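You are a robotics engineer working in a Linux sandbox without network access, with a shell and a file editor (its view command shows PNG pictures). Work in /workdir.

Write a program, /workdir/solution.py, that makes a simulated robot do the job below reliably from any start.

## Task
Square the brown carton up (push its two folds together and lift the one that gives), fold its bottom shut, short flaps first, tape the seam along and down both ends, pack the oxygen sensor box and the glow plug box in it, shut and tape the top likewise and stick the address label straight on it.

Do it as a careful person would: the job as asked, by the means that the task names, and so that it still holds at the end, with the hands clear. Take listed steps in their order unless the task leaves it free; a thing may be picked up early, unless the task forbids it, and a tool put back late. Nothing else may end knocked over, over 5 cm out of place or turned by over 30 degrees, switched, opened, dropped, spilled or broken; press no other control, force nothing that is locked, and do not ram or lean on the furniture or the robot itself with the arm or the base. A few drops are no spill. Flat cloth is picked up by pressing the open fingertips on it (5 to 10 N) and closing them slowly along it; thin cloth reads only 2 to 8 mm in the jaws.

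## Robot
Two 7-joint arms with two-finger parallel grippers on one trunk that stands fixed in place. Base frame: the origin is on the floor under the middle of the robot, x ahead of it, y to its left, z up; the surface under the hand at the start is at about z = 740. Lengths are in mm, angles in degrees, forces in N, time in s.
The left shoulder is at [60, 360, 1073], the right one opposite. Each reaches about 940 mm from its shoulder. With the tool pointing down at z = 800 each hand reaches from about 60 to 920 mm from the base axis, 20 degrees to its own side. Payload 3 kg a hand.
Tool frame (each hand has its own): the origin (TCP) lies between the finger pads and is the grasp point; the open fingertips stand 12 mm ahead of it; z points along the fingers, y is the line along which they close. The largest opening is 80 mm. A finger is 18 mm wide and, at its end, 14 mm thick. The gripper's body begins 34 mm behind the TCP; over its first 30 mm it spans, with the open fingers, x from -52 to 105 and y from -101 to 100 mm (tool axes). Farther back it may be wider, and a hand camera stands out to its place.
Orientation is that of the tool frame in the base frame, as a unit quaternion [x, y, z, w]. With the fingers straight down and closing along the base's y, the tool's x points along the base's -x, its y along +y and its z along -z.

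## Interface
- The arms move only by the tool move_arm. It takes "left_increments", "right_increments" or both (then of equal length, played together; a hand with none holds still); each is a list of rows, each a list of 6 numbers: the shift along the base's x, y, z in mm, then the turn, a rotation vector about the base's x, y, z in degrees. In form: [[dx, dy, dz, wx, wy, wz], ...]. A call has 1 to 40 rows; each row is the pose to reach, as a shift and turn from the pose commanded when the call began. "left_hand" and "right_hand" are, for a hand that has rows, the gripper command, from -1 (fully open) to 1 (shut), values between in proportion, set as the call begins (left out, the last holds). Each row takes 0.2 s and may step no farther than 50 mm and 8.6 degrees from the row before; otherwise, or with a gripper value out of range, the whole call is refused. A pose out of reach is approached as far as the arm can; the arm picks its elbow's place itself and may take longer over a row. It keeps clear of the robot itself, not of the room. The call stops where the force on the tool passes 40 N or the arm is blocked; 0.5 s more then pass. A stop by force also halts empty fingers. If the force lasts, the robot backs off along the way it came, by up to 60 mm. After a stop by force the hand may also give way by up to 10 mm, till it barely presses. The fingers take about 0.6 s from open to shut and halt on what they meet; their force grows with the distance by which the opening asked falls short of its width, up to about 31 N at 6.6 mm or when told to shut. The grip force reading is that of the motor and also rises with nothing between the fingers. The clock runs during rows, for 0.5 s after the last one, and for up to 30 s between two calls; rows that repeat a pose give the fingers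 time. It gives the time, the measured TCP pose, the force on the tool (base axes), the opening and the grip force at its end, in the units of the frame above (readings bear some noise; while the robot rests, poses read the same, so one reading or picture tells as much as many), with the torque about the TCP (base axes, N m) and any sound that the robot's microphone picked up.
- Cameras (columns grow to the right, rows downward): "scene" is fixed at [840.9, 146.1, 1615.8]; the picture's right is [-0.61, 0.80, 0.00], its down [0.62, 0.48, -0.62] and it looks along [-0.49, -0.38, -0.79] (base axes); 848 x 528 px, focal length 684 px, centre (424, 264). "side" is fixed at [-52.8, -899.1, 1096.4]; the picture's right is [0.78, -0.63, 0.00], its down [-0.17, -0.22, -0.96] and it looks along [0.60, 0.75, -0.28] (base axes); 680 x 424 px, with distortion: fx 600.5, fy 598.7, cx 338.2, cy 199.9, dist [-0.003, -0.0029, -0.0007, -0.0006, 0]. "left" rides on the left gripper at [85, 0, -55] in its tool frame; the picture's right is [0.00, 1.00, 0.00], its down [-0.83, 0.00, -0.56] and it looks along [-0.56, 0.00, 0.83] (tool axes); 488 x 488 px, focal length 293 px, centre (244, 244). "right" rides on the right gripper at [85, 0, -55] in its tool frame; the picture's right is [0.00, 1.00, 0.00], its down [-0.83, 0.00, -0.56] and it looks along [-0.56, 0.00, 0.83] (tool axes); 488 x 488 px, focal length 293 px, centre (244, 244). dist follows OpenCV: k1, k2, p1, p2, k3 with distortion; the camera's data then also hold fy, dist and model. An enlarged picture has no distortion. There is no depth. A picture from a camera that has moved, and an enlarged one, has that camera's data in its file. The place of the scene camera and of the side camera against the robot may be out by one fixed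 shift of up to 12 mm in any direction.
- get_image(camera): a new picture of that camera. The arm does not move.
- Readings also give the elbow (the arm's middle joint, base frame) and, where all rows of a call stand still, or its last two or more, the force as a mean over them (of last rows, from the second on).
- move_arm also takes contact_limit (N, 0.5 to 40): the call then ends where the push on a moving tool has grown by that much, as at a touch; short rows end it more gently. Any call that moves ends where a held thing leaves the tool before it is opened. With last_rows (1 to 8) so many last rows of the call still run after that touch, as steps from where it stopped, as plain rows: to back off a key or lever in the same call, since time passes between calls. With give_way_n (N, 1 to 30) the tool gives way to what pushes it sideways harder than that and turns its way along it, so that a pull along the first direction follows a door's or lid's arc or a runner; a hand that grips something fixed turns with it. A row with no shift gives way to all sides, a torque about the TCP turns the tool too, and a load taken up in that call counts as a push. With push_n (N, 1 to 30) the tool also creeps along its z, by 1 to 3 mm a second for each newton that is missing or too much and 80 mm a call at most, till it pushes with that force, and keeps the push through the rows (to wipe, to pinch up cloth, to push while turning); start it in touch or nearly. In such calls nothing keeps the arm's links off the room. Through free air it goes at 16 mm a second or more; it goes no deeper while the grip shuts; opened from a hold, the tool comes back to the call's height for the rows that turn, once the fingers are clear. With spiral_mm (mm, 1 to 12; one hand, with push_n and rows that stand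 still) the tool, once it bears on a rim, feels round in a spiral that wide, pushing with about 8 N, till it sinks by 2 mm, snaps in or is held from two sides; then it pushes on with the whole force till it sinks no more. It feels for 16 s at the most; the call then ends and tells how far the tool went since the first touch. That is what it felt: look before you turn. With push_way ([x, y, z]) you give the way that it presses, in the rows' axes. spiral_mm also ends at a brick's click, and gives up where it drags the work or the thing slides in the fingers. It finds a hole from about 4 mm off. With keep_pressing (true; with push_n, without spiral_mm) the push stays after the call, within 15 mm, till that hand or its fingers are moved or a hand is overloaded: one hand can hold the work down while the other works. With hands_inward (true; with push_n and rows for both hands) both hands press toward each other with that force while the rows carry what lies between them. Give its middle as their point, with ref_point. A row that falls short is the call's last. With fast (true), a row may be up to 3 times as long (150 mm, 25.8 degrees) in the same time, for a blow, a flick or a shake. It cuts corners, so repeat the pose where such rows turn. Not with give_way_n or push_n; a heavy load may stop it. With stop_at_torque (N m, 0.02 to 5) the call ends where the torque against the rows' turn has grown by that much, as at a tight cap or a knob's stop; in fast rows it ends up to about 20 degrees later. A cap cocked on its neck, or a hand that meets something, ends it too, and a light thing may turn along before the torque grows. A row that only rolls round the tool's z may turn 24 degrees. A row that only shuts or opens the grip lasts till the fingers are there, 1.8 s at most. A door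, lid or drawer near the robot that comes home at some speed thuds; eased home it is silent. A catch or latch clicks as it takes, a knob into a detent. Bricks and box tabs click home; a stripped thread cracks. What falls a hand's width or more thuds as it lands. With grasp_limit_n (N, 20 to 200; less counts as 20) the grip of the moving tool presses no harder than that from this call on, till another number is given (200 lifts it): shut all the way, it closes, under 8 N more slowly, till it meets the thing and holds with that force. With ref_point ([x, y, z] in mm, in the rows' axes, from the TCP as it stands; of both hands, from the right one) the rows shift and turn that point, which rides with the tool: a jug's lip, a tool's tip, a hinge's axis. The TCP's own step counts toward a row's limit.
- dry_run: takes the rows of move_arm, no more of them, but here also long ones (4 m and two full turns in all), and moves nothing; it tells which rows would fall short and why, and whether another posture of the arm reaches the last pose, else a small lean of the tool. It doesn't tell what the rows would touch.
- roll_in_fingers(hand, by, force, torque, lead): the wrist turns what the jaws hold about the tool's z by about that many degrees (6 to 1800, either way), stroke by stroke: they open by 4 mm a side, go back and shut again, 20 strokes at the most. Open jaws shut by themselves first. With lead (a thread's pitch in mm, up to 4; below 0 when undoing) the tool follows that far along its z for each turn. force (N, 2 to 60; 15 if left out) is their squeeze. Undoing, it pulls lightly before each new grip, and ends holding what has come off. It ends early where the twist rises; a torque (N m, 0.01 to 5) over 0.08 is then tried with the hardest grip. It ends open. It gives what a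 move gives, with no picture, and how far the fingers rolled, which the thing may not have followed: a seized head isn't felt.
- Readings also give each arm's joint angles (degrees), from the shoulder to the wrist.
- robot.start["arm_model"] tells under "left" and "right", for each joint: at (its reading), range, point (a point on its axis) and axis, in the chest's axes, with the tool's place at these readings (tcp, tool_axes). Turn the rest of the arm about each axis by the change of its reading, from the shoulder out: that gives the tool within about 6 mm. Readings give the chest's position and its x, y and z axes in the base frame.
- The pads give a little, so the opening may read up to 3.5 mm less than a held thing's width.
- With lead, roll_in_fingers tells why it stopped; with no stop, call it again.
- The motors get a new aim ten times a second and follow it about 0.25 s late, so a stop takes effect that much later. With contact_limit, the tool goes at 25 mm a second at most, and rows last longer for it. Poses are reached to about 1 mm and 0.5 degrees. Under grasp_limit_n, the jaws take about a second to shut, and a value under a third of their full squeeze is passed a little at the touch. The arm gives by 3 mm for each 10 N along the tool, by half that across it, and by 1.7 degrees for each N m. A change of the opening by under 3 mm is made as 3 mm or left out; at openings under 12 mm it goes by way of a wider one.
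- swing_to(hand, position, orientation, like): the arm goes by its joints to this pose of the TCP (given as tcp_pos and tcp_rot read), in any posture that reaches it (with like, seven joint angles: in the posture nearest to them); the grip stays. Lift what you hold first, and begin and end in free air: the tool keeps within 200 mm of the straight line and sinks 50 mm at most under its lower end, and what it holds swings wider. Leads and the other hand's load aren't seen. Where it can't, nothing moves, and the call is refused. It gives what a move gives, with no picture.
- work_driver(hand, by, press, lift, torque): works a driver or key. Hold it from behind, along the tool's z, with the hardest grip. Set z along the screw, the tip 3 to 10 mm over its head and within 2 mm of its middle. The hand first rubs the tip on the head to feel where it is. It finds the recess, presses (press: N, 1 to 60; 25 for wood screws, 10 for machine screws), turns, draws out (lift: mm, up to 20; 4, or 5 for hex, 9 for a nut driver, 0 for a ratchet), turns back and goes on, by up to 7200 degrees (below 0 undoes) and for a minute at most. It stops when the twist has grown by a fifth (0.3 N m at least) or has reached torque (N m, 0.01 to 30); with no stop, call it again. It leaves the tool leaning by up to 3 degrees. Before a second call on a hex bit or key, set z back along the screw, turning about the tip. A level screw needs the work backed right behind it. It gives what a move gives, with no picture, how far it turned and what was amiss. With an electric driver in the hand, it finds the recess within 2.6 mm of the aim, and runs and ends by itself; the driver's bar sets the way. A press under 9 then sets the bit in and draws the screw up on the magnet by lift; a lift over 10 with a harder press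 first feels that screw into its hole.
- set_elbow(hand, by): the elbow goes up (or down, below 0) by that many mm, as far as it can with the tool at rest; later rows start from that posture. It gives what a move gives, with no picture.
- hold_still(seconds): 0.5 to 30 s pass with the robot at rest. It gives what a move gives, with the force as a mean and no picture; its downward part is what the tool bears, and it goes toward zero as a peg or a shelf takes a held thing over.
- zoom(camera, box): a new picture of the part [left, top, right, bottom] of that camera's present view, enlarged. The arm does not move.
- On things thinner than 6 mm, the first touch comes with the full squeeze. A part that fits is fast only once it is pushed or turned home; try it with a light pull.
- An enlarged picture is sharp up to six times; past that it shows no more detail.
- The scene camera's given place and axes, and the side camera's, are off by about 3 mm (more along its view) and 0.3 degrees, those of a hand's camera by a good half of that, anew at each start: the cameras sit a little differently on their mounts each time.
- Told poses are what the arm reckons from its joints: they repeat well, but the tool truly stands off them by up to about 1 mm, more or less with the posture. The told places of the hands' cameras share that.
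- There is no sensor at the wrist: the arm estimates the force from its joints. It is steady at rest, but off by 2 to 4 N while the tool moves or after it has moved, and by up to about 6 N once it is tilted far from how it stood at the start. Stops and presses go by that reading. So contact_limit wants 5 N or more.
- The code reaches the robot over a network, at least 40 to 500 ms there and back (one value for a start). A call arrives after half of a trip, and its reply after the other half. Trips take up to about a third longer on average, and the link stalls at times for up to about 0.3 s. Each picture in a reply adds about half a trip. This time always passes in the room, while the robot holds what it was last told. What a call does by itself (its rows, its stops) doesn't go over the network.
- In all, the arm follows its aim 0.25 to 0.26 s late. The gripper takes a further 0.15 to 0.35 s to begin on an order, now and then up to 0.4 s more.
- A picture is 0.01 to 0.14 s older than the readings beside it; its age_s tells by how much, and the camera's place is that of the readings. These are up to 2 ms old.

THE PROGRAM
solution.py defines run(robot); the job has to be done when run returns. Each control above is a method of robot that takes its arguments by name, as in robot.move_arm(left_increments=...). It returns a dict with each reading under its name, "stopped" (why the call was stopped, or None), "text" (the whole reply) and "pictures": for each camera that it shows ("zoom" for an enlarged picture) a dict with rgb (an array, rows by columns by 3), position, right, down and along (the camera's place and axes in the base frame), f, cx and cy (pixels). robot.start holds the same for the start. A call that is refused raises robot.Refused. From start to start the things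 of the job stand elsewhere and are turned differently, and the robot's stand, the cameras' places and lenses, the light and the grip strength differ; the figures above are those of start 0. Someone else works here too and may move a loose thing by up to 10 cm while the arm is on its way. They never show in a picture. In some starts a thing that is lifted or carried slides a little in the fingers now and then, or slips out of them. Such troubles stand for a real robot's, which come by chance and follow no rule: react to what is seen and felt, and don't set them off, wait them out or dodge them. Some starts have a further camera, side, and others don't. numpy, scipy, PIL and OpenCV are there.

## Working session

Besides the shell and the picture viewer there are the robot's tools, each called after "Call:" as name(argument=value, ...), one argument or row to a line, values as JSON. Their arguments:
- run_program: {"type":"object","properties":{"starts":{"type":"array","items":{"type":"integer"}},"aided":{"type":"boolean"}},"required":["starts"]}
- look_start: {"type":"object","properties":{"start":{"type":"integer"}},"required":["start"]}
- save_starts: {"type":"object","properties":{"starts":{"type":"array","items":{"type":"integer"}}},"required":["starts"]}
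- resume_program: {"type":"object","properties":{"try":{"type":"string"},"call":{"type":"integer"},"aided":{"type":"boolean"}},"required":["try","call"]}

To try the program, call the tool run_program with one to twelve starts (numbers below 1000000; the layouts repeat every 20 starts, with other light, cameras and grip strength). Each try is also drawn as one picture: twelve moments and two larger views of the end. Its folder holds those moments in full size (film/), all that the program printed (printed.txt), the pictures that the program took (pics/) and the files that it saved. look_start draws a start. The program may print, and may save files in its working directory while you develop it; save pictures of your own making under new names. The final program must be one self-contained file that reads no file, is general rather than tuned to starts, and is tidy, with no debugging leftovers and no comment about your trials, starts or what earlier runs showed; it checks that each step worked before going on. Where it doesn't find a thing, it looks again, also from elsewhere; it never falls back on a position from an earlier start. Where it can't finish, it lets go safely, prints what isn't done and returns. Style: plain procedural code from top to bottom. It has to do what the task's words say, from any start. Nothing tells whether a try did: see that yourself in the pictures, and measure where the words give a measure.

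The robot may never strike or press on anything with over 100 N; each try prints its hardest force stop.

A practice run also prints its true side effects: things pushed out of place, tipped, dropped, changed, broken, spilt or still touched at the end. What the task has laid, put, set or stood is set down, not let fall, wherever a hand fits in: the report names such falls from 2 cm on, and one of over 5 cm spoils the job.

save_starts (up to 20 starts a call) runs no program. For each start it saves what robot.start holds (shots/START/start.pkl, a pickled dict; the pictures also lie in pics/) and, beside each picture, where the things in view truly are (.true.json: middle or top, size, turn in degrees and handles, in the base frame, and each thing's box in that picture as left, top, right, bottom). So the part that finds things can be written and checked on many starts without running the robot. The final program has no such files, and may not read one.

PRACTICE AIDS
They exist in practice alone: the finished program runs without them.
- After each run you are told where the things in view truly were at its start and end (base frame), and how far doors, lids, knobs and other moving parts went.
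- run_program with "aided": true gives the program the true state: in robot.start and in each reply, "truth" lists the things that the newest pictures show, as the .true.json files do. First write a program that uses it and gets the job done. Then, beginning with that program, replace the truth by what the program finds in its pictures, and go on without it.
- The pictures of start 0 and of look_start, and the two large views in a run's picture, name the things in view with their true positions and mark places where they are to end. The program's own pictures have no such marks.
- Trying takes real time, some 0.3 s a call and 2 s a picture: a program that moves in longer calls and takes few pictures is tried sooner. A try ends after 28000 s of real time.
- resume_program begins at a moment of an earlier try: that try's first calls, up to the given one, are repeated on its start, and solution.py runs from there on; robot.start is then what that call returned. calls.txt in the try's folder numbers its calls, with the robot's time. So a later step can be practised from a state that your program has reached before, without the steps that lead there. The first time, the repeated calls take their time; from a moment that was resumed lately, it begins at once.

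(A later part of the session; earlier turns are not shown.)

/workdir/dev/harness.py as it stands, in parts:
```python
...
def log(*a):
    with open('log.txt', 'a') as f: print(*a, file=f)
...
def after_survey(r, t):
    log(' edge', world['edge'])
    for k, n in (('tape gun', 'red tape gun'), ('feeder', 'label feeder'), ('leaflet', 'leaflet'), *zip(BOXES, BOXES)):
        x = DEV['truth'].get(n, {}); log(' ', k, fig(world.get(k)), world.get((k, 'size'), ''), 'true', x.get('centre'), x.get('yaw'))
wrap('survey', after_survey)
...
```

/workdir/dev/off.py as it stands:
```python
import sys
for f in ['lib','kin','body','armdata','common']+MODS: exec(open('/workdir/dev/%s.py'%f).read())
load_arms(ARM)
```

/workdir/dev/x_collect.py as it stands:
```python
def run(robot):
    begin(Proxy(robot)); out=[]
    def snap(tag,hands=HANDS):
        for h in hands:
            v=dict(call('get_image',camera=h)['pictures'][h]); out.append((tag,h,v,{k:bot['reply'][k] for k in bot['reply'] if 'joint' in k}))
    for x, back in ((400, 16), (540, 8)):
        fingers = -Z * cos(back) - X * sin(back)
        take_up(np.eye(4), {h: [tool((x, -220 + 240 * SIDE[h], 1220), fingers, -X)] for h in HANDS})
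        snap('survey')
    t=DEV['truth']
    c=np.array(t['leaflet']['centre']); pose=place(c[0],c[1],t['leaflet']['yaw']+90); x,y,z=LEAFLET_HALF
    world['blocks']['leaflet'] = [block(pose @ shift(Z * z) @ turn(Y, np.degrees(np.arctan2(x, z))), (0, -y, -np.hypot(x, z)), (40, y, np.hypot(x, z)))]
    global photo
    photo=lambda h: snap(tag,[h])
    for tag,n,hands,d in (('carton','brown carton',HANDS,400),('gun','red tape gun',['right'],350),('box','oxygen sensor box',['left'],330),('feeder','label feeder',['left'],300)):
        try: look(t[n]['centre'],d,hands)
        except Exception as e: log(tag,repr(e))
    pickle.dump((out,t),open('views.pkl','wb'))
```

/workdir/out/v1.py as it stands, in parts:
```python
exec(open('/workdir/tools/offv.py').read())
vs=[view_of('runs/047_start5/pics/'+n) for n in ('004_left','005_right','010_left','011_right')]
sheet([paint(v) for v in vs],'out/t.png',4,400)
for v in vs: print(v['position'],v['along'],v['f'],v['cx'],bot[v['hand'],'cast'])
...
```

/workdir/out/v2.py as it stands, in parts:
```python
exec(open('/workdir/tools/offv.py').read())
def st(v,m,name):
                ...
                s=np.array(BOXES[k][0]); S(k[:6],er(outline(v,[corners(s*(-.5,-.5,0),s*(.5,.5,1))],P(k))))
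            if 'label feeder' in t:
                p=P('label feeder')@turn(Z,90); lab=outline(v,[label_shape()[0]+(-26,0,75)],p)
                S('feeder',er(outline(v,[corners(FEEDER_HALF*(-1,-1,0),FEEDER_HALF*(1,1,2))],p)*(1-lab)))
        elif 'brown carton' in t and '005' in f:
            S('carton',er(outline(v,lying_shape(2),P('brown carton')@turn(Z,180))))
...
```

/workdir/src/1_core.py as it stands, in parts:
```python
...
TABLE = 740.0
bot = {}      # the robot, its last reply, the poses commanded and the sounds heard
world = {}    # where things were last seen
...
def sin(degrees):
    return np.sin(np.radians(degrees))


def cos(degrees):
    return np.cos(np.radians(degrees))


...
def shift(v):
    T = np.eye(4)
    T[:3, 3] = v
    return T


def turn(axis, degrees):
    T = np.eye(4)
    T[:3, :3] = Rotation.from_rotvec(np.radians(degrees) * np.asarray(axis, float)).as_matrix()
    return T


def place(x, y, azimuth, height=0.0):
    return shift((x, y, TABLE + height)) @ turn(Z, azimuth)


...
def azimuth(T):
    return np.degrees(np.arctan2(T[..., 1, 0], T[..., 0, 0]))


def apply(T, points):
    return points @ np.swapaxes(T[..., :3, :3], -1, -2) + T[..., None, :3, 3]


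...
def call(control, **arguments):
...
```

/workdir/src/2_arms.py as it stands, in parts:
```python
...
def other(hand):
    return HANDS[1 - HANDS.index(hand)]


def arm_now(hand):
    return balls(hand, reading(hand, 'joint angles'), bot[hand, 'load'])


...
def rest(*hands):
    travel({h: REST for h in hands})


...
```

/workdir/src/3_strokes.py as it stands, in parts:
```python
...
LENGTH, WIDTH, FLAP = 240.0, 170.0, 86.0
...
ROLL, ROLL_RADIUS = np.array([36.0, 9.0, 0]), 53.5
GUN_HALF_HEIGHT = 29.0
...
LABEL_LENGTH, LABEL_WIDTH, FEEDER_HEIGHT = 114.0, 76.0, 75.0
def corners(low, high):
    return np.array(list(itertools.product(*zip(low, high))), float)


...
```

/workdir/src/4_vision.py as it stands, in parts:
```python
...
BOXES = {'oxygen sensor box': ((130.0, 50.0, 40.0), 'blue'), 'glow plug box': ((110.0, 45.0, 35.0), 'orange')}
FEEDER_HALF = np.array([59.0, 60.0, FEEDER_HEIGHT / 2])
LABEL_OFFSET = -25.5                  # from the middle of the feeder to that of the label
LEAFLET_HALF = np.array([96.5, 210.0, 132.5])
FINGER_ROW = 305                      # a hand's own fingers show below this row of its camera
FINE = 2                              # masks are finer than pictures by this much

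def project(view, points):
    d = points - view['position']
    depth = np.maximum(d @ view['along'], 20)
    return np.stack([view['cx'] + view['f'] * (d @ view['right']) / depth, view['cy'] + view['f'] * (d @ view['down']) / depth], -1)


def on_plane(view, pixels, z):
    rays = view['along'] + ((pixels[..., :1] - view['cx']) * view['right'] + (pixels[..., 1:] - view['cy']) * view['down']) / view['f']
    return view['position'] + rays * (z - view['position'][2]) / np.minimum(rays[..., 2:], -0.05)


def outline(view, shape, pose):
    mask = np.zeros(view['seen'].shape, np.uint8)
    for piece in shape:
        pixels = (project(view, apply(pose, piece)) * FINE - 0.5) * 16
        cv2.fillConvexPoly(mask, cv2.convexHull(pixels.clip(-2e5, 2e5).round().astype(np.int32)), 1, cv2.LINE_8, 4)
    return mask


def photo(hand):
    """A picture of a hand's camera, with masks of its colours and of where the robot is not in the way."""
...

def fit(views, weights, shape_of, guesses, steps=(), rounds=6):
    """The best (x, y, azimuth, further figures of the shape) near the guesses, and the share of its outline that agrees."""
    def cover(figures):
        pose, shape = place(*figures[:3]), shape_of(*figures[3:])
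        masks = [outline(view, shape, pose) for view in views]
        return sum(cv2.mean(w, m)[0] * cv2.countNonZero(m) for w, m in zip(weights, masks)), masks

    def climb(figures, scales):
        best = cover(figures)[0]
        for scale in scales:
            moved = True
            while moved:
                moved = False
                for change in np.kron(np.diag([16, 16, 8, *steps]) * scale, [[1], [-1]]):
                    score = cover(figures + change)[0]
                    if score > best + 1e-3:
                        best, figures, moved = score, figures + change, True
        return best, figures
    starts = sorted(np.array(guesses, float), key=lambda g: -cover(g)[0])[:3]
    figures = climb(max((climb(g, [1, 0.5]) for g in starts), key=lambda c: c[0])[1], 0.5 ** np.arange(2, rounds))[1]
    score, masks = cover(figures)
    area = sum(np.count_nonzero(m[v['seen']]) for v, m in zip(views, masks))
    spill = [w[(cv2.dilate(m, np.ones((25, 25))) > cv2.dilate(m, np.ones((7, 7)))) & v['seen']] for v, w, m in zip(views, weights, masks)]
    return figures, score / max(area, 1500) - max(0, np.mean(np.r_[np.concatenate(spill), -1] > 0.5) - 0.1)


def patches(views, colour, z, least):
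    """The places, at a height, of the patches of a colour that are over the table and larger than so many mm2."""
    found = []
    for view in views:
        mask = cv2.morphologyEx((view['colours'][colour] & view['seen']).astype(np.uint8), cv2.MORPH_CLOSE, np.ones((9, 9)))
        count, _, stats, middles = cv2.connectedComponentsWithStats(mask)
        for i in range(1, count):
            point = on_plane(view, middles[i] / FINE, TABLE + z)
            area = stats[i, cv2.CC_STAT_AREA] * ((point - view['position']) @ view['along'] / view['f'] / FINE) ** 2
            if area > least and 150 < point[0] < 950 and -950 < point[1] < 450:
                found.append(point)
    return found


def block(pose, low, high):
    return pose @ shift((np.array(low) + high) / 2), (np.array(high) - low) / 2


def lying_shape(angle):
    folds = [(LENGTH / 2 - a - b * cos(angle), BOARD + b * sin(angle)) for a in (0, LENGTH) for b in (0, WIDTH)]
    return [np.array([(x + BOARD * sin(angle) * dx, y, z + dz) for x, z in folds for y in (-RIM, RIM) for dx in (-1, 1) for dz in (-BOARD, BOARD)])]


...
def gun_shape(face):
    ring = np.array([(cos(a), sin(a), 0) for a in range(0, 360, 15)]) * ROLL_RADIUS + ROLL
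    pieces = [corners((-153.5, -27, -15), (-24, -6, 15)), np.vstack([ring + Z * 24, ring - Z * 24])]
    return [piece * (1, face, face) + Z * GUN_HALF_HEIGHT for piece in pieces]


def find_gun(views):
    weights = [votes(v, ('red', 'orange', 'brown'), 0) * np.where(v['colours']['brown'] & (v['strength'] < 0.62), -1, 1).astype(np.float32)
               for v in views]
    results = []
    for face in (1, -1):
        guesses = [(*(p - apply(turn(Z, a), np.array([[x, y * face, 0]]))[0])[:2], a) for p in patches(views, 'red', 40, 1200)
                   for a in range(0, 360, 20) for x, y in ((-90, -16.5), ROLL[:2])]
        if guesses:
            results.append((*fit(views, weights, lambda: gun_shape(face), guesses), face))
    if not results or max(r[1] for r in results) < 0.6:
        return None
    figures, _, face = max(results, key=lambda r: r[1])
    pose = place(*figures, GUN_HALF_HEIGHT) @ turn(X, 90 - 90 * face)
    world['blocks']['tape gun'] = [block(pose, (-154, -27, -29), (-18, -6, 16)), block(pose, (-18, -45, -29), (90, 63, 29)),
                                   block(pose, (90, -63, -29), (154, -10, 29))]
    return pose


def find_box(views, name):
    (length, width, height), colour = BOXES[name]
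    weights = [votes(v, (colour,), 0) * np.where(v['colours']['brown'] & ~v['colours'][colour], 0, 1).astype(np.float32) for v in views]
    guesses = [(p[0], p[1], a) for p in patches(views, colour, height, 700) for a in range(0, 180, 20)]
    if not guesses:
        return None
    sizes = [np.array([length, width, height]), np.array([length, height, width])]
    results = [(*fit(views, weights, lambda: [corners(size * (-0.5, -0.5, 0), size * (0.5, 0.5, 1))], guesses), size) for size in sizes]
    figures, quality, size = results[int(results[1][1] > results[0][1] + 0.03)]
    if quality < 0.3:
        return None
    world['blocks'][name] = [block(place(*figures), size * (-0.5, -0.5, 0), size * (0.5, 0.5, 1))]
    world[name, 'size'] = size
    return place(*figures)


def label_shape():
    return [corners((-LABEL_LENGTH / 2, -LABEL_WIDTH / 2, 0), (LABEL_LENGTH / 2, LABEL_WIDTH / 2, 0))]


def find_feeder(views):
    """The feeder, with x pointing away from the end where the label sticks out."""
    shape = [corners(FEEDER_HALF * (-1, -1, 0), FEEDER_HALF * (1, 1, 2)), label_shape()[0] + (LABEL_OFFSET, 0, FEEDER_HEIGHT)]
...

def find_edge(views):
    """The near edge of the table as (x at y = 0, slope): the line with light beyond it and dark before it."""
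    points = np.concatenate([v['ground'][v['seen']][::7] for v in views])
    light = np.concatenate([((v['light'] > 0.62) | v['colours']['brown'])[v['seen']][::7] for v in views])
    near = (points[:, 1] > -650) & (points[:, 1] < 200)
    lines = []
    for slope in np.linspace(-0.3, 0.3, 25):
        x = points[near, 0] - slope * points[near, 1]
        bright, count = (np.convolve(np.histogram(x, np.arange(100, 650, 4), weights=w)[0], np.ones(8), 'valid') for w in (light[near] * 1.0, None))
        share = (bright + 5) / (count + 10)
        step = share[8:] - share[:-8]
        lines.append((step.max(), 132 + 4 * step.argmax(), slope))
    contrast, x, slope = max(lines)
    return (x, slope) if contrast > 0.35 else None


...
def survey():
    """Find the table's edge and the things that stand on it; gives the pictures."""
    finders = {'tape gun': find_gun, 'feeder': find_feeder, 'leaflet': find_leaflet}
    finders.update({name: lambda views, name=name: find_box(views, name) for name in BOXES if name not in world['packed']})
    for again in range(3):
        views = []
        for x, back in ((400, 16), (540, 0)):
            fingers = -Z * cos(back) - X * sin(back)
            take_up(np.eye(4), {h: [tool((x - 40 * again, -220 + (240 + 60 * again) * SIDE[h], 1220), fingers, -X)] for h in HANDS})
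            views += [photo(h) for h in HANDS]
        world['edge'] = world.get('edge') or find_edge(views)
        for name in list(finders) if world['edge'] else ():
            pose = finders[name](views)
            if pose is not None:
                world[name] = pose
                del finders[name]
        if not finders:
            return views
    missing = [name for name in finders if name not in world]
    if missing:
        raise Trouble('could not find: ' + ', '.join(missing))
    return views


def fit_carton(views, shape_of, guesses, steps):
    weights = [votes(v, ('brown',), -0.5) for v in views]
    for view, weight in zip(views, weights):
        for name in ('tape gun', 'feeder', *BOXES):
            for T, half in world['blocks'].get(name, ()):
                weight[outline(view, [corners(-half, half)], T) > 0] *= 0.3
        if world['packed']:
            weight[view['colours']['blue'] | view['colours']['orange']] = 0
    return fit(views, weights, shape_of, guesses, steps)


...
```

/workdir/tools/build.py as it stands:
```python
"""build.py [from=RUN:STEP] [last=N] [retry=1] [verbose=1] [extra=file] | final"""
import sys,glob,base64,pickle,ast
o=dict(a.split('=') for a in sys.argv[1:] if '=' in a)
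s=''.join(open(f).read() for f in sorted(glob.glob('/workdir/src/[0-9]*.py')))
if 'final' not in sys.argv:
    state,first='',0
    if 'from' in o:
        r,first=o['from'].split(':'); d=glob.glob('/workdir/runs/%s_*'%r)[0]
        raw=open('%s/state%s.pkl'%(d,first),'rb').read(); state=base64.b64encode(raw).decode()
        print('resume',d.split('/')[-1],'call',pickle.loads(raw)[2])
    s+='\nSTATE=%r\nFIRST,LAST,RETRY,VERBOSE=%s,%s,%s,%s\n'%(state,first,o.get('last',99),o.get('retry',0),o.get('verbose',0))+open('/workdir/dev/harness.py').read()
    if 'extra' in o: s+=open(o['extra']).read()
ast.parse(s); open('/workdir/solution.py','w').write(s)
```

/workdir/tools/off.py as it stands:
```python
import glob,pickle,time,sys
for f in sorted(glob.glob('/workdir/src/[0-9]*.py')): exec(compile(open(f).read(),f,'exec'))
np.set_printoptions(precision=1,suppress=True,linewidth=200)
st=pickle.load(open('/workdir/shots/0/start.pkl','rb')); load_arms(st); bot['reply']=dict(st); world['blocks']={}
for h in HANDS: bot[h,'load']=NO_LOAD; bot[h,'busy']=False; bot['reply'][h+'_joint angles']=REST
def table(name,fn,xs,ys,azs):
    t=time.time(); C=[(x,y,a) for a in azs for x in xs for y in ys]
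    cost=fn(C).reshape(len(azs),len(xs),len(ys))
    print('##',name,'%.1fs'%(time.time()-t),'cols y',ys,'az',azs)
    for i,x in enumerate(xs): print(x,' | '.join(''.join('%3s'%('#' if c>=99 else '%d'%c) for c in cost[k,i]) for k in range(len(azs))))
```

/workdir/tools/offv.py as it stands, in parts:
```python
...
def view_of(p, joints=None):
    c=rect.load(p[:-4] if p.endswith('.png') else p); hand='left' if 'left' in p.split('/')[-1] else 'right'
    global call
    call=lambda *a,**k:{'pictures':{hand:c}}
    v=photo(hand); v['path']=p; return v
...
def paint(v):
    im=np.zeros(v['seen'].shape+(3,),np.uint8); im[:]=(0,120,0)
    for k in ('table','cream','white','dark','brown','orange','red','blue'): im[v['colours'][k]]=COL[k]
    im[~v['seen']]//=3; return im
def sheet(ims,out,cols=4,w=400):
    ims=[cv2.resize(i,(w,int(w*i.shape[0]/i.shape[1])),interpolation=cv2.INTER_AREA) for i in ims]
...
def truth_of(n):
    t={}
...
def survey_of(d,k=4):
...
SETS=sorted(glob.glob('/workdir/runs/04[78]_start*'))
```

```bash
cd /workdir; python3 - <<'EOF'
import re
s=open('src/4_vision.py').read()
a=s.index('def outline(view'); b=s.index('def fit(views')
s=s[:a]+'''def outline(view, shape, pose, holes=()):
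    mask = np.zeros(view['seen'].shape, np.uint8)
    for value, pieces in ((1, shape), (0, holes)):
        for piece in pieces:
            pixels = (project(view, apply(pose, piece)) * FINE - 0.5) * 16
            cv2.fillConvexPoly(mask, cv2.convexHull(pixels.clip(-2e5, 2e5).round().astype(np.int32)), value, cv2.LINE_8, 4)
    return mask


def unhidden(view, pixels):
    """Where a hand's picture shows neither its own open fingers nor the other arm."""
    column, row = pixels[..., 0] - view['cx'], pixels[..., 1] - view['cy']
    seen = ((row < 64) | (np.abs(column) < 92) & (row < 215)).astype(np.uint8)
    for middle, radius in zip(*arm_now(other(view['hand']))):
        depth = (middle - view['position']) @ view['along']
        if depth > radius:
            size = FINE * view['f'] * (radius + 8) * np.linalg.norm(middle - view['position']) / depth ** 2
            cv2.circle(seen, tuple(int(v) for v in project(view, middle) * FINE), int(size), 0, -1)
    return seen > 0


def balanced(view, rgb):
    """The picture's colours as shares of the bare table's, which evens out colour cast and shade."""
    x, y = view['ground'][..., 0], view['ground'][..., 1]
    near, depth = (world['edge'][0] + 20, 420) if world.get('edge') else (450, 170)
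    over = view['seen'] & (x > near) & (x < near + depth) & (y > -750) & (y < 250)
    tint = np.log(rgb / rgb[..., 1:2])
    if (view['hand'], 'cast') not in bot:
        sample = tint[over]
        blue = sample[:, 2] - sample[:, 0]
        bot[view['hand'], 'cast'] = np.median(sample[np.abs(blue - np.percentile(blue, 70)) < 0.05], axis=0)
    cast = bot[view['hand'], 'cast']
    bare = over & (np.abs(tint - cast).max(axis=2) < 0.07)
    green = rgb[..., 1]
    shade = usual = np.percentile(green[bare], 60) if bare.sum() > 2000 else 170.0
    for _ in range(3):
        weight = (bare & (green > 0.72 * shade) & (green < 1.15 * shade)).astype(np.float32)
        shade = (cv2.blur(weight * green, (241, 241)) + 0.01 * usual) / (cv2.blur(weight, (241, 241)) + 0.01)
    return (rgb / np.exp(cast) / shade[..., None]).astype(np.float32)


def photo(hand):
    """A picture of a hand's camera, with masks of its colours."""
    view = dict(call('get_image', camera=hand)['pictures'][hand], hand=hand)
    rgb = cv2.resize(cv2.GaussianBlur(view['rgb'].astype(np.float32), (0, 0), 0.7), None, fx=FINE, fy=FINE) + 1
    pixels = (np.dstack(np.mgrid[:len(rgb), :len(rgb)][::-1]) + 0.5) / FINE
    view.update(seen=unhidden(view, pixels), ground=on_plane(view, pixels, TABLE))
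    hue, strength, light = cv2.split(cv2.cvtColor(balanced(view, rgb), cv2.COLOR_RGB2HSV))
    hue = (hue + 180) % 360 - 180
    view.update(hue=hue, strength=strength, light=light, colours={
        'table': (strength < 0.12) & (light > 0.68) & (light < 1.1),
        'brown': (hue > 24) & (hue < 50) & (strength > 0.22) & (light > 0.12),
        'orange': (hue > 7) & (hue < 26.5) & (strength > 0.18) & (light > 0.7),
        'red': (hue > -15) & (hue < 9) & (strength > 0.33) & (light > 0.25),
        'blue': (hue > -155) & (hue < -105) & (strength > 0.14) & (light > 0.4),
        'dark': (strength < 0.3) & (light < 0.7),
        'cream': (hue > 10) & (hue < 70) & (strength > 0.045) & (strength < 0.22) & (light > 0.8)})
    return view


def votes(view, table=-1.0, rest=0.0, **colours):
    """How much each pixel speaks for a thing: so much for each colour named, for the bare table and for the rest."""
    weight = np.where(view['colours']['table'], table, rest)
    for colour, value in colours.items():
        weight[view['colours'][colour]] = value
    return cv2.GaussianBlur((weight * view['seen']).astype(np.float32), (0, 0), 1.5)


'''+s[b:]
s=s.replace("FINGER_ROW = 305                      # a hand's own fingers show below this row of its camera\n","").replace("LABEL_OFFSET = -25.5","LABEL_OFFSET = -26.0")
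s=s.replace("def fit(views, weights, shape_of, guesses, steps=(), rounds=6):","def fit(views, weights, shape_of, guesses, steps=(), rounds=6, holes=()):").replace("masks = [outline(view, shape, pose) for view in views]","masks = [outline(view, shape, pose, holes) for view in views]")
a=s.index('def find_gun'); b=s.index('def find_edge')
s=s[:a]+'''def find_gun(views):
    """The tape gun, on either of its sides."""
    weights = [votes(v, brown=0.3, orange=0.3, red=1) for v in views]
    results = []
    for face in (1, -1):
        guesses = [(*(p - apply(turn(Z, a), np.array([[x, y * face, 0]]))[0])[:2], a) for p in patches(views, 'red', 45, 1200)
                   for a in range(0, 360, 15) for x, y in ((-90, -16.5), ROLL[:2])]
        if guesses:
            results.append((*fit(views, weights, lambda: gun_shape(face), guesses), face))
    if not results or max(r[1] for r in results) < 0.45:
        return None
    figures, _, face = max(results, key=lambda r: r[1])
    pose = place(*figures, GUN_HALF_HEIGHT) @ turn(X, 90 - 90 * face)
    world['blocks']['tape gun'] = [block(pose, (-154, -27, -29), (-18, -6, 16)), block(pose, (-18, -45, -29), (90, 63, 29)),
                                   block(pose, (90, -63, -29), (154, -10, 29))]
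    return pose


def find_box(views, name):
    (length, width, height), colour = BOXES[name]
    weights = [votes(v, rest=0.2, **{'brown': -0.5, 'red': -0.5, 'blue': -0.5, 'orange': -0.5, colour: 1}) for v in views]
    guesses = [(p[0], p[1], a) for p in patches(views, colour, height, 400) for a in range(0, 180, 20)]
    if not guesses:
        return None
    sizes = [np.array([length, width, height]), np.array([length, height, width])]
    results = [(*fit(views, weights, lambda: [corners(size * (-0.5, -0.5, 0), size * (0.5, 0.5, 1))], guesses), size) for size in sizes]
    figures, quality, size = results[int(results[1][1] > results[0][1] + 0.03)]
    if quality < 0.35:
        return None
    world['blocks'][name] = [block(place(*figures), size * (-0.5, -0.5, 0), size * (0.5, 0.5, 1))]
    world[name, 'size'] = size
    return place(*figures)


def label_shape():
    return [corners((-LABEL_LENGTH / 2, -LABEL_WIDTH / 2, 0), (LABEL_LENGTH / 2, LABEL_WIDTH / 2, 0))]


def find_feeder(views):
    """The dark feeder round its pale label, with x pointing away from the end where the label sticks out."""
    low, high = FEEDER_HALF * (-1, -1, 0), FEEDER_HALF * (1, 1, 2)
    label = label_shape()[0] + (LABEL_OFFSET, 0, FEEDER_HEIGHT)
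    guesses = [(p[0], p[1], a) for p in patches(views, 'dark', 60, 2000) for a in range(0, 360, 20)]
    if not guesses:
        return None
    weights = [votes(v, rest=-1, dark=1) * over_table(v['ground']) for v in views]
    figures, quality = fit(views, weights, lambda: [corners(low, high)], guesses, holes=[label])
    if quality < 0.5:
        return None
    pose = place(*figures)
    world['blocks']['feeder'] = [block(pose, low, high), block(pose, label.min(axis=0) - Z * 5, label.max(axis=0))]
    return pose


def find_leaflet(views):
    """The leaflet leans away from the robot."""
    x, y, z = LEAFLET_HALF
    shape = [np.array([(-x, -y, 0), (-x, y, 0), (x, -y, 2 * z), (x, y, 2 * z)])]
    weights = [votes(v, rest=-0.3, brown=0, cream=1) for v in views]
    figures, quality = fit(views, weights, lambda: shape, list(itertools.product(range(650, 1101, 75), range(-600, 101, 100), [0])), rounds=4)
    if quality < 0.25:
        return None
    pose = place(*figures)
    lean = pose @ shift(Z * z) @ turn(Y, np.degrees(np.arctan2(x, z)))
    world['blocks']['leaflet'] = [block(lean, (0, -y, -np.hypot(x, z)), (40, y, np.hypot(x, z)))]
    return pose


'''+s[b:]
s=s.replace("if area > least and 150 < point[0] < 950 and -950 < point[1] < 450:","if area > least and over_table(point):")
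s=s.replace("def patches(views","""def over_table(points):
    depth = points[..., 0] - world['edge'][0] - world['edge'][1] * points[..., 1]
    return (depth > 0) & (depth < 650) & (points[..., 1] > -950) & (points[..., 1] < 450)


def patches(views""")
s=s.replace("weights = [votes(v, ('brown',), -0.5) for v in views]","weights = [votes(v, rest=-0.5, brown=1) for v in views]")
s=s.replace("for x, back in ((400, 16), (540, 0)):","for x, back in ((400, 16), (540, 8)):")
open('src/4_vision.py','w').write(s)
EOF
sed -i "s/for k in ('table','cream','white','dark','brown','orange','red','blue')/for k in ('table','cream','dark','brown','orange','red','blue')/" tools/offv.py
cat > out/v3.py <<'EOF'
exec(open('/workdir/tools/offv.py').read())
ims=[]; fit0=fit; Q=[]
def fit(*a,**k):
    r=fit0(*a,**k); Q.append(r[1]); return r
for d in (SETS if len(sys.argv)<2 else sys.argv[1:]):
    n=int(d.split('start')[-1]); t=truth_of(n); fs=survey_of(d); vs=[view_of(f) for f in fs]
    world['edge']=find_edge(vs); line='%d edge %s'%(n,np.array(world['edge'])); t0=time.time()
    for name,f,off,mod in (('red tape gun',find_gun,0,360),('label feeder',find_feeder,90,360),('leaflet',find_leaflet,90,360))+tuple((k,lambda v,k=k:find_box(v,k),0,180) for k in BOXES):
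        Q.clear(); p=f(vs); x=t.get(name)
        line+=' | %s q%s '%(name[:4],'/'.join('%.0f'%(100*q) for q in Q))+('NONE' if p is None else '%.0f,%.0f,%.0f'%(*p[:2,3],azimuth(p)) if x is None else 'e%.0f,%.0f,%.0f'%(*(p[:2,3]-x['centre'][:2]),(azimuth(p)-x['yaw']-off+mod/2)%mod-mod/2))
    guesses = [(*(p[:2] + np.array([cos(a), sin(a)]) * WIDTH / 2), a) for p in patches(vs, 'brown', 0, 30000) for a in range(10, 180, 20)]
    g,q=fit_carton(vs, lambda: lying_shape(2), guesses, ()); x=t.get('brown carton')
    print(line,'| carton q%.2f'%q, g-[*x['centre'][:2],x['yaw']+180] if x else g,'%.0fs'%(time.time()-t0))
    ims+=[paint(v) for v in vs]
sheet(ims,'out/t.png',8,200)
EOF
python3 out/v3.py
```

```text
5 edge [184.   0.] | red  q65/57 386,-633,10 | labe q58 e0,-0,-1 | leaf q63 e2,2,0 | oxyg q75/81 e2,8,3 | glow q58/59 e-1,2,0 | carton q0.97 [-0.3  1.4  0. ] 3s
10 edge [328.   0.] | red  q68/50 537,-642,24 | labe q45 NONE | leaf q70 873,-358,-4 | oxyg q71/75 e-4,-3,0 | glow q52/55 e-1,3,1 | carton q0.97 [ 447.5 -185.4  114. ] 3s
14 edge [480.   0.] | red  q62/48 e4,-1,0 | labe q25 NONE | leaf q68 1062,-368,3 | oxyg q72/75 e-1,-1,1 | glow q68/71 e-3,1,0 | carton q0.95 [-1.2 -2.1  0.8] 3s
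17 edge [380.   0.] | red  q65/48 616,-623,-8 | labe q60 e-2,-2,0 | leaf q62 990,-172,3 | oxyg q72/80 e-0,-8,1 | glow q67/67 e1,1,0 | carton q0.97 [ 0.4 -1.8  0. ] 3s
2 edge [180.   0.] | red  q66/49 405,-660,8 | labe q61 e-2,-1,0 | leaf q58 776,-242,1 | oxyg q69/74 e1,-1,0 | glow q44/47 e-4,-2,0 | carton q0.97 [-2.1 -1.9 -0.2] 3s
27 edge [180.   0.] | red  q63/53 386,-682,10 | labe q78 e-2,1,-0 | leaf q63 770,-350,0 | oxyg q76/77 e-4,0,0 | glow q54/49 e-3,1,-1 | carton q0.96 [-1.   2.5  0.2] 3s
9 edge [280.   0.] | red  q67/47 e2,-2,0 | labe q70 e-2,-0,-0 | leaf q68 880,-282,6 | oxyg q73/81 e2,-7,-0 | glow q48/48 e0,2,0 | carton q0.98 [ 402.1 -172.7  111.8] 3s
```

View /workdir/out/t.png

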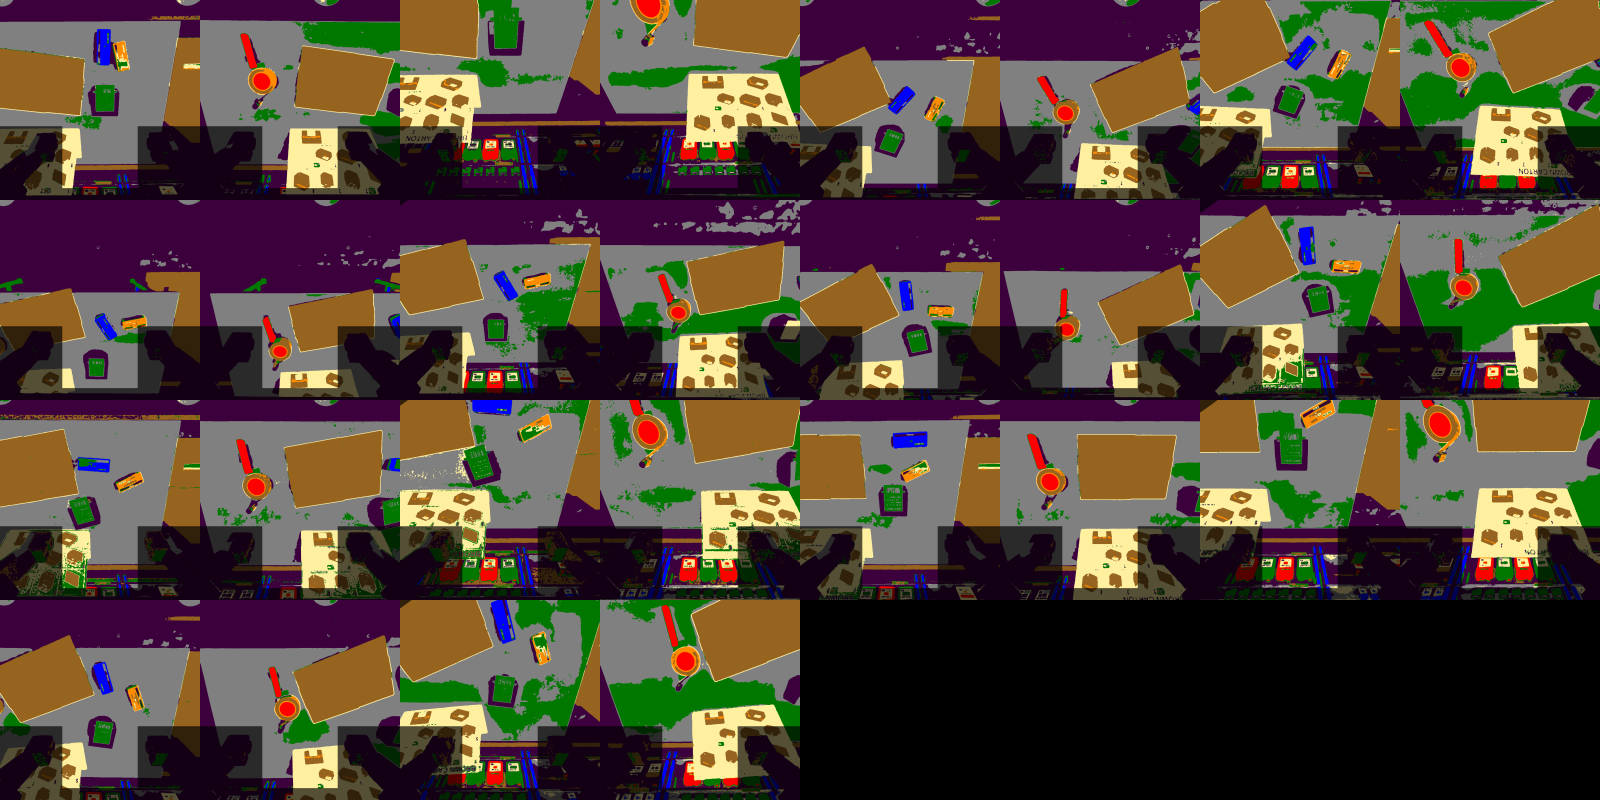

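```bash
cd /workdir; python3 - <<'EOF'
s=open('src/4_vision.py').read()
a=s.index('def outline(view'); b=s.index('def unhidden')
s=s[:a]+'''def outline(view, shape, pose):
    mask = np.zeros(view['seen'].shape, np.uint8)
    for piece in shape:
        pixels = (project(view, apply(pose, piece)) * FINE - 0.5) * 16
        cv2.fillConvexPoly(mask, cv2.convexHull(pixels.clip(-2e5, 2e5).round().astype(np.int32)), 1, cv2.LINE_8, 4)
    return mask


'''+s[b:]
a=s.index('def fit(views'); b=s.index('    def climb')
s=s[:a]+'''def fit(views, weights, shape_of, guesses, steps=(), rounds=6, inverted=()):
    """The best (x, y, azimuth, further figures of the shape) near the guesses, and the share of its outline that agrees.

    Inverted are pieces of the shape that must not have its colour."""
    def total(masks):
        return sum(cv2.mean(w, m)[0] * cv2.countNonZero(m) for w, m in zip(weights, masks))

    def cover(figures):
        pose, shape = place(*figures[:3]), shape_of(*figures[3:])
        masks = [outline(view, shape, pose) for view in views]
        return total(masks) - (2 * total([outline(view, inverted, pose) for view in views]) if inverted else 0), masks

'''+s[b:]
s=s.replace("lambda: [corners(low, high)], guesses, holes=[label])","lambda: [corners(low, high), label], guesses, inverted=[label])")
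s=s.replace("weights = [votes(v, rest=-1, dark=1) * over_table(v['ground']) for v in views]","weights = [votes(v, rest=-1, dark=1) for v in views]")
a=s.index('def find_box'); b=s.index('def label_shape')
s=s[:a]+'''def find_box(views, name):
    size, colour = BOXES[name]
    low, high = np.multiply(size, (-0.5, -0.5, 0)), np.multiply(size, (0.5, 0.5, 1))
    guesses = [(p[0], p[1], a) for p in patches(views, colour, size[2], 400) for a in range(0, 180, 20)]
    if not guesses:
        return None
    weights = [votes(v, **{'glare': -0.2, 'brown': -0.5, 'red': -0.5, 'blue': -0.5, 'orange': -0.5, colour: 1}) for v in views]
    figures, quality = fit(views, weights, lambda: [corners(low, high)], guesses)
    if quality < 0.25:
        return None
    world['blocks'][name] = [block(place(*figures), low, high)]
    return place(*figures)


'''+s[b:]
s=s.replace("'table': (strength < 0.12) & (light > 0.68) & (light < 1.1),","'table': (strength < 0.12) & (light > 0.68),\n        'glare': (strength < 0.18) & (light > 1.15),")
open('src/4_vision.py','w').write(s)
EOF
python3 out/v3.py
```

```text
5 edge [184.   0.] | red  q65/56 386,-633,10 | labe q79 e-1,0,-0 | leaf q63 e2,2,0 | oxyg q71 e0,7,8 | glow q42 e-1,2,0 | carton q0.97 [-0.3  0.9  0. ] 3s
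10 edge [328.   0.] | red  q68/49 537,-642,24 | labe q67 e-0,1,0 | leaf q70 873,-358,-4 | oxyg q65 e-0,2,0 | glow q45 e-1,3,0 | carton q0.97 [ 447.5 -185.4  114. ] 3s
14 edge [480.   0.] | red  q62/47 e4,-1,0 | labe q38 NONE | leaf q68 1062,-368,3 | oxyg q67 e-2,-1,1 | glow q61 e-3,1,0 | carton q0.95 [-1.2 -2.1  0.8] 3s
17 edge [380.   0.] | red  q64/45 616,-623,-8 | labe q79 e-1,-2,-0 | leaf q56 990,-174,3 | oxyg q67 e-0,-1,1 | glow q60 e1,1,1 | carton q0.97 [ 0.4 -1.8  0. ] 3s
2 edge [180.   0.] | red  q66/47 405,-660,8 | labe q77 e-4,-2,0 | leaf q53 778,-240,1 | oxyg q62 e-4,-1,1 | glow q29 e-4,-1,-0 | carton q0.97 [-2.1 -1.9 -0.2] 3s
27 edge [180.   0.] | red  q63/52 386,-682,10 | labe q86 e-3,1,-1 | leaf q63 771,-350,0 | oxyg q72 e-4,0,0 | glow q44 e-3,1,-1 | carton q0.96 [-0.9  2.1  0.2] 3s
9 edge [280.   0.] | red  q66/42 e2,-2,0 | labe q79 e-1,-0,-0 | leaf q68 880,-282,6 | oxyg q69 e-0,0,0 | glow q33 e0,1,0 | carton q0.98 [ 401.6 -172.7  111.8] 3s
```

```bash
cd /workdir; cat > out/v4.py <<'EOF'
exec(open('/workdir/tools/offv.py').read())
ims=[]
def crop(v,p,r=60):
    c=project(v,np.array(p,float)).astype(int); c=np.clip(c,r,488-r)
    im=cv2.resize(v['rgb'],None,fx=2,fy=2); s=np.s_[2*(c[1]-r):2*(c[1]+r),2*(c[0]-r):2*(c[0]+r)]
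    ims.extend([im[s],paint(v)[s]])
for d,p,ks in (('047_start5',(300,70,770),[0]),('048_start14',(889,0,790),[0,2,3]),('048_start2',(400,80,770),[0,2])):
    vs=[view_of(f) for f in survey_of('runs/'+d)]
    for k in ks: crop(vs[k],p)
    if '14' in d:
        world['edge']=find_edge(vs); fit0=fit
        def fit(*a,**k):
            r=fit0(*a,**k); print(r); return r
        find_feeder(vs); print(np.array(patches(vs,'dark',60,2000)))
sheet(ims,'out/t.png',6,260)
EOF
python3 out/v4.py
```

```text
(array([875.9,  -4.1, 269.8]), np.float64(0.38340011549157926))
[[ 840.9   -4.9  800. ]
 [ 850.9   -4.1  800. ]
 [ 724.7 -885.7  800. ]
 [ 817.5  -61.4  800. ]]
```

View /workdir/out/t.png

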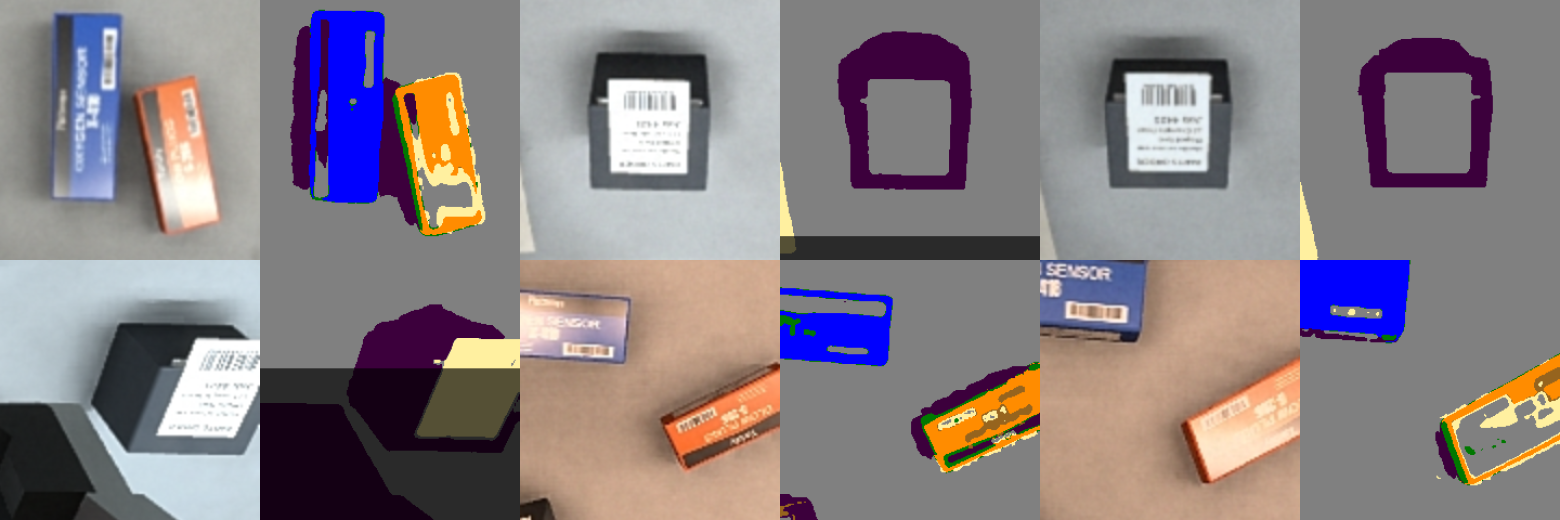

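```bash
cd /workdir; python3 - <<'EOF'
s=open('src/4_vision.py').read()
a=s.index('def patches(views'); b=s.index('def block(')
s=s[:a]+'''def blobs(view, colour, z, least):
    """The place at a height, and the hull in the picture, of each patch of a colour on the table that covers so many mm2."""
    mask = cv2.morphologyEx((view['colours'][colour] & view['seen']).astype(np.uint8), cv2.MORPH_CLOSE, np.ones((9, 9)))
    for contour in cv2.findContours(mask, cv2.RETR_EXTERNAL, cv2.CHAIN_APPROX_NONE)[0]:
        point = on_plane(view, contour[:, 0].mean(axis=0) / FINE, TABLE + z)
        area = cv2.contourArea(contour) * ((point - view['position']) @ view['along'] / view['f'] / FINE) ** 2
        if area > least and over_table(point):
            yield point, cv2.convexHull(contour)


def patches(views, colour, z, least):
    return [point for view in views for point, hull in blobs(view, colour, z, least)]


'''+s[b:]
s=s.replace("""    weights = [votes(v, **{'glare': -0.2, 'brown': -0.5, 'red': -0.5, 'blue': -0.5, 'orange': -0.5, colour: 1}) for v in views]
""","""    for view in views:
        hulls = [hull for point, hull in blobs(view, colour, size[2], 300)]
        view['colours']['box'] = sum(cv2.fillConvexPoly(np.zeros(view['seen'].shape, np.uint8), hull, 1) for hull in hulls) > np.zeros_like(view['seen'])
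    weights = [votes(v, rest=-0.5, box=1, red=-1) for v in views]
""").replace("if quality < 0.25:\n        return None\n    world['blocks'][name]","if quality < 0.5:\n        return None\n    world['blocks'][name]")
s=s.replace("        'glare': (strength < 0.18) & (light > 1.15),\n","")
s=s.replace("guesses = [(p[0], p[1], a) for p in patches(views, 'dark', 60, 2000) for a in range(0, 360, 20)]","guesses = [(p[0] + x, p[1] + y, a) for p in patches(views, 'dark', 45, 4000)\n               for x, y, a in itertools.product((-25, 0, 25), (-25, 0, 25), range(0, 360, 30))]")
open('src/4_vision.py','w').write(s)
EOF
python3 out/v3.py
```

```text
5 edge [184.   0.] | red  q64/56 386,-633,10 | labe q80 e-0,0,0 | leaf q63 e2,2,0 | oxyg q99 e1,2,1 | glow q95 e-1,2,0 | carton q0.97 [-0.3  1.6  0. ] 4s
10 edge [328.   0.] | red  q68/48 537,-643,24 | labe q67 e-1,1,0 | leaf q70 873,-358,-4 | oxyg q89 e1,2,0 | glow q88 e-0,4,-1 | carton q0.97 [ 447.2 -185.1  114. ] 4s
14 edge [480.   0.] | red  q62/47 e4,-1,0 | labe q77 884,-2,-0 | leaf q68 1062,-368,3 | oxyg q91 e-2,-0,1 | glow q77 e-2,1,0 | carton q0.95 [-1.7 -2.   1. ] 4s
17 edge [380.   0.] | red  q64/44 616,-623,-8 | labe q79 e-1,-2,0 | leaf q56 990,-174,3 | oxyg q97 e0,-1,0 | glow q85 e1,1,1 | carton q0.96 [-0.7 -2.   0.5] 4s
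2 edge [180.   0.] | red  q66/47 405,-661,7 | labe q77 e-3,-2,-0 | leaf q53 778,-240,1 | oxyg q95 e-3,-1,1 | glow q94 e-3,-2,0 | carton q0.97 [-2.1 -1.8 -0.2] 5s
27 edge [180.   0.] | red  q63/52 385,-682,10 | labe q86 e-3,1,0 | leaf q63 771,-350,0 | oxyg q98 e-3,1,0 | glow q99 e-3,1,0 | carton q0.96 [-1.5  2.1  0.5] 4s
9 edge [280.   0.] | red  q66/42 e2,-3,0 | labe q79 e-1,-0,-0 | leaf q68 880,-282,6 | oxyg q99 e-1,0,0 | glow q92 e0,2,0 | carton q0.98 [ 401.7 -172.4  111.8] 5s
```

```bash
cd /workdir; sed -i "s/, world.get((k, 'size'), '')//" dev/harness.py; python3 tools/build.py
```

```text
(no output)
```

Call:
run_program(
  starts=[5],
  aided=true,
)

```text
start 5: the program ran to its end; ended at 5 s after 4 calls; force stops 0; side effects: none; picture: runs/049_start5/film.png
truly, at the start (base frame, mm): brown carton middle [447.0, -182.0, 742.0], turned -97.0 degrees; oxygen sensor box middle [285.0, 34.0, 760.0], turned 179.0 degrees; brown carton inside top [402.0, -176.0, 828.0], turned -97.0 degrees; glow plug box middle [319.0, 108.0, 757.0], turned -166.0 degrees; address label middle [485.0, 40.0, 815.0], turned -90.0 degrees; label feeder middle [511.0, 40.0, 777.0], turned -90.0 degrees; brown carton back top flap middle [519.0, -362.0, 752.0], turned to 0.0 degrees (shut 90.0, open 0.0); brown carton back wall middle [425.0, -350.0, 752.0], turned to 178.0 degrees (shut 90.0, open 0.0); brown carton right top flap middle [510.0, -396.0, 745.0], turned to -0.0 degrees (shut 90.0, open 0.0); brown carton right wall middle [421.0, -385.0, 745.0], turned to 2.0 degrees (shut 90.0, open 0.0); brown carton back bottom flap middle [332.0, -338.0, 752.0], turned to 0.0 degrees (shut 90.0, open 0.0); leaflet middle [769.0, -300.0, 873.0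], turned -90.0 degrees; brown carton front top flap middle [540.0, -193.0, 742.0], turned to 0.0 degrees (shut 90.0, open 0.0); brown carton right bottom flap middle [332.0, -374.0, 745.0], turned to -0.0 degrees (shut 90.0, open 0.0); brown carton left top flap middle [540.0, -158.0, 749.0], turned to 0.0 degrees (shut 90.0, open 0.0); brown carton left wall middle [451.0, -147.0, 749.0], turned to 2.0 degrees (shut 90.0, open 0.0)
truly, at the end (base frame, mm): brown carton middle [447.0, -182.0, 742.0], turned -97.0 degrees; oxygen sensor box middle [285.0, 34.0, 760.0], turned 179.0 degrees; brown carton inside top [402.0, -176.0, 828.0], turned -97.0 degrees; glow plug box middle [319.0, 108.0, 757.0], turned -166.0 degrees; address label middle [485.0, 40.0, 815.0], turned -90.0 degrees
truly, parts that move: brown carton back top flap turns from 90 (shut) to 0 (open) degrees: 0 at the start, 0 to 0 on the way, 0 at the end; brown carton back wall turns from 90 (shut) to 0 (open) degrees: 178 at the start, 178 to 178 on the way, 178 at the end; brown carton right top flap turns from 90 (shut) to 0 (open) degrees: -0 at the start, -0 to -0 on the way, -0 at the end; brown carton right wall turns from 90 (shut) to 0 (open) degrees: 2 at the start, 2 to 2 on the way, 2 at the end; brown carton back bottom flap turns from 90 (shut) to 0 (open) degrees: 0 at the start, 0 to 0 on the way, 0 at the end; brown carton front top flap turns from 90 (shut) to 0 (open) degrees: 0 at the start, 0 to 0 on the way, 0 at the end; brown carton right bottom flap turns from 90 (shut) to 0 (open) degrees: -0 at the start, -0 to -0 on the way, -0 at the end; brown carton left top flap turns from 90 (shut) to 0 (open) degrees: 0 at the start, 0 to 0 on the way, 0 at the end
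FAILED 0 find the things IndexError('index -1 is out of bounds for axis 0 with size 0')
```

```bash
cd /workdir; python3 - <<'EOF'
s=open('src/4_vision.py').read()
a=s.index('def on_plane'); b=s.index('def outline')
s=s[:a]+'''def sight(view, pixels):
    return view['along'] + ((pixels[..., :1] - view['cx']) * view['right'] + (pixels[..., 1:] - view['cy']) * view['down']) / view['f']


def on_plane(view, pixels, z):
    rays = sight(view, pixels)
    return view['position'] + rays * (z - view['position'][2]) / np.minimum(rays[..., 2:], -0.05)


'''+s[b:]
a=s.index('def unhidden'); b=s.index('def balanced')
s=s[:a]+'''def unhidden(view, pixels):
    """Where a hand's picture shows neither its own open fingers nor the other arm."""
    column, row = pixels[..., 0] - view['cx'], pixels[..., 1] - view['cy']
    middles, radii = arm_now(other(view['hand']))
    middles = middles - view['position']
    rays = sight(view, pixels[4::8, 4::8])
    ahead = np.maximum(rays @ middles.T / np.linalg.norm(rays, axis=2, keepdims=True), 0)
    hidden = ((middles ** 2).sum(axis=1) - ahead ** 2 < (radii + 10) ** 2).any(axis=2)
    return ((row < 64) | (np.abs(column) < 92) & (row < 215)) & (cv2.resize(hidden.astype(np.uint8), row.shape) == 0)


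'''+s[b:]
open('src/4_vision.py','w').write(s)
EOF
python3 out/v3.py runs/047_start5 && python3 tools/build.py
```

```text
5 edge [184.   0.] | red  q64/56 386,-633,10 | labe q80 e-0,0,0 | leaf q63 e2,2,0 | oxyg q99 e1,2,1 | glow q95 e-1,2,0 | carton q0.97 [-0.3  1.6  0. ] 4s
```

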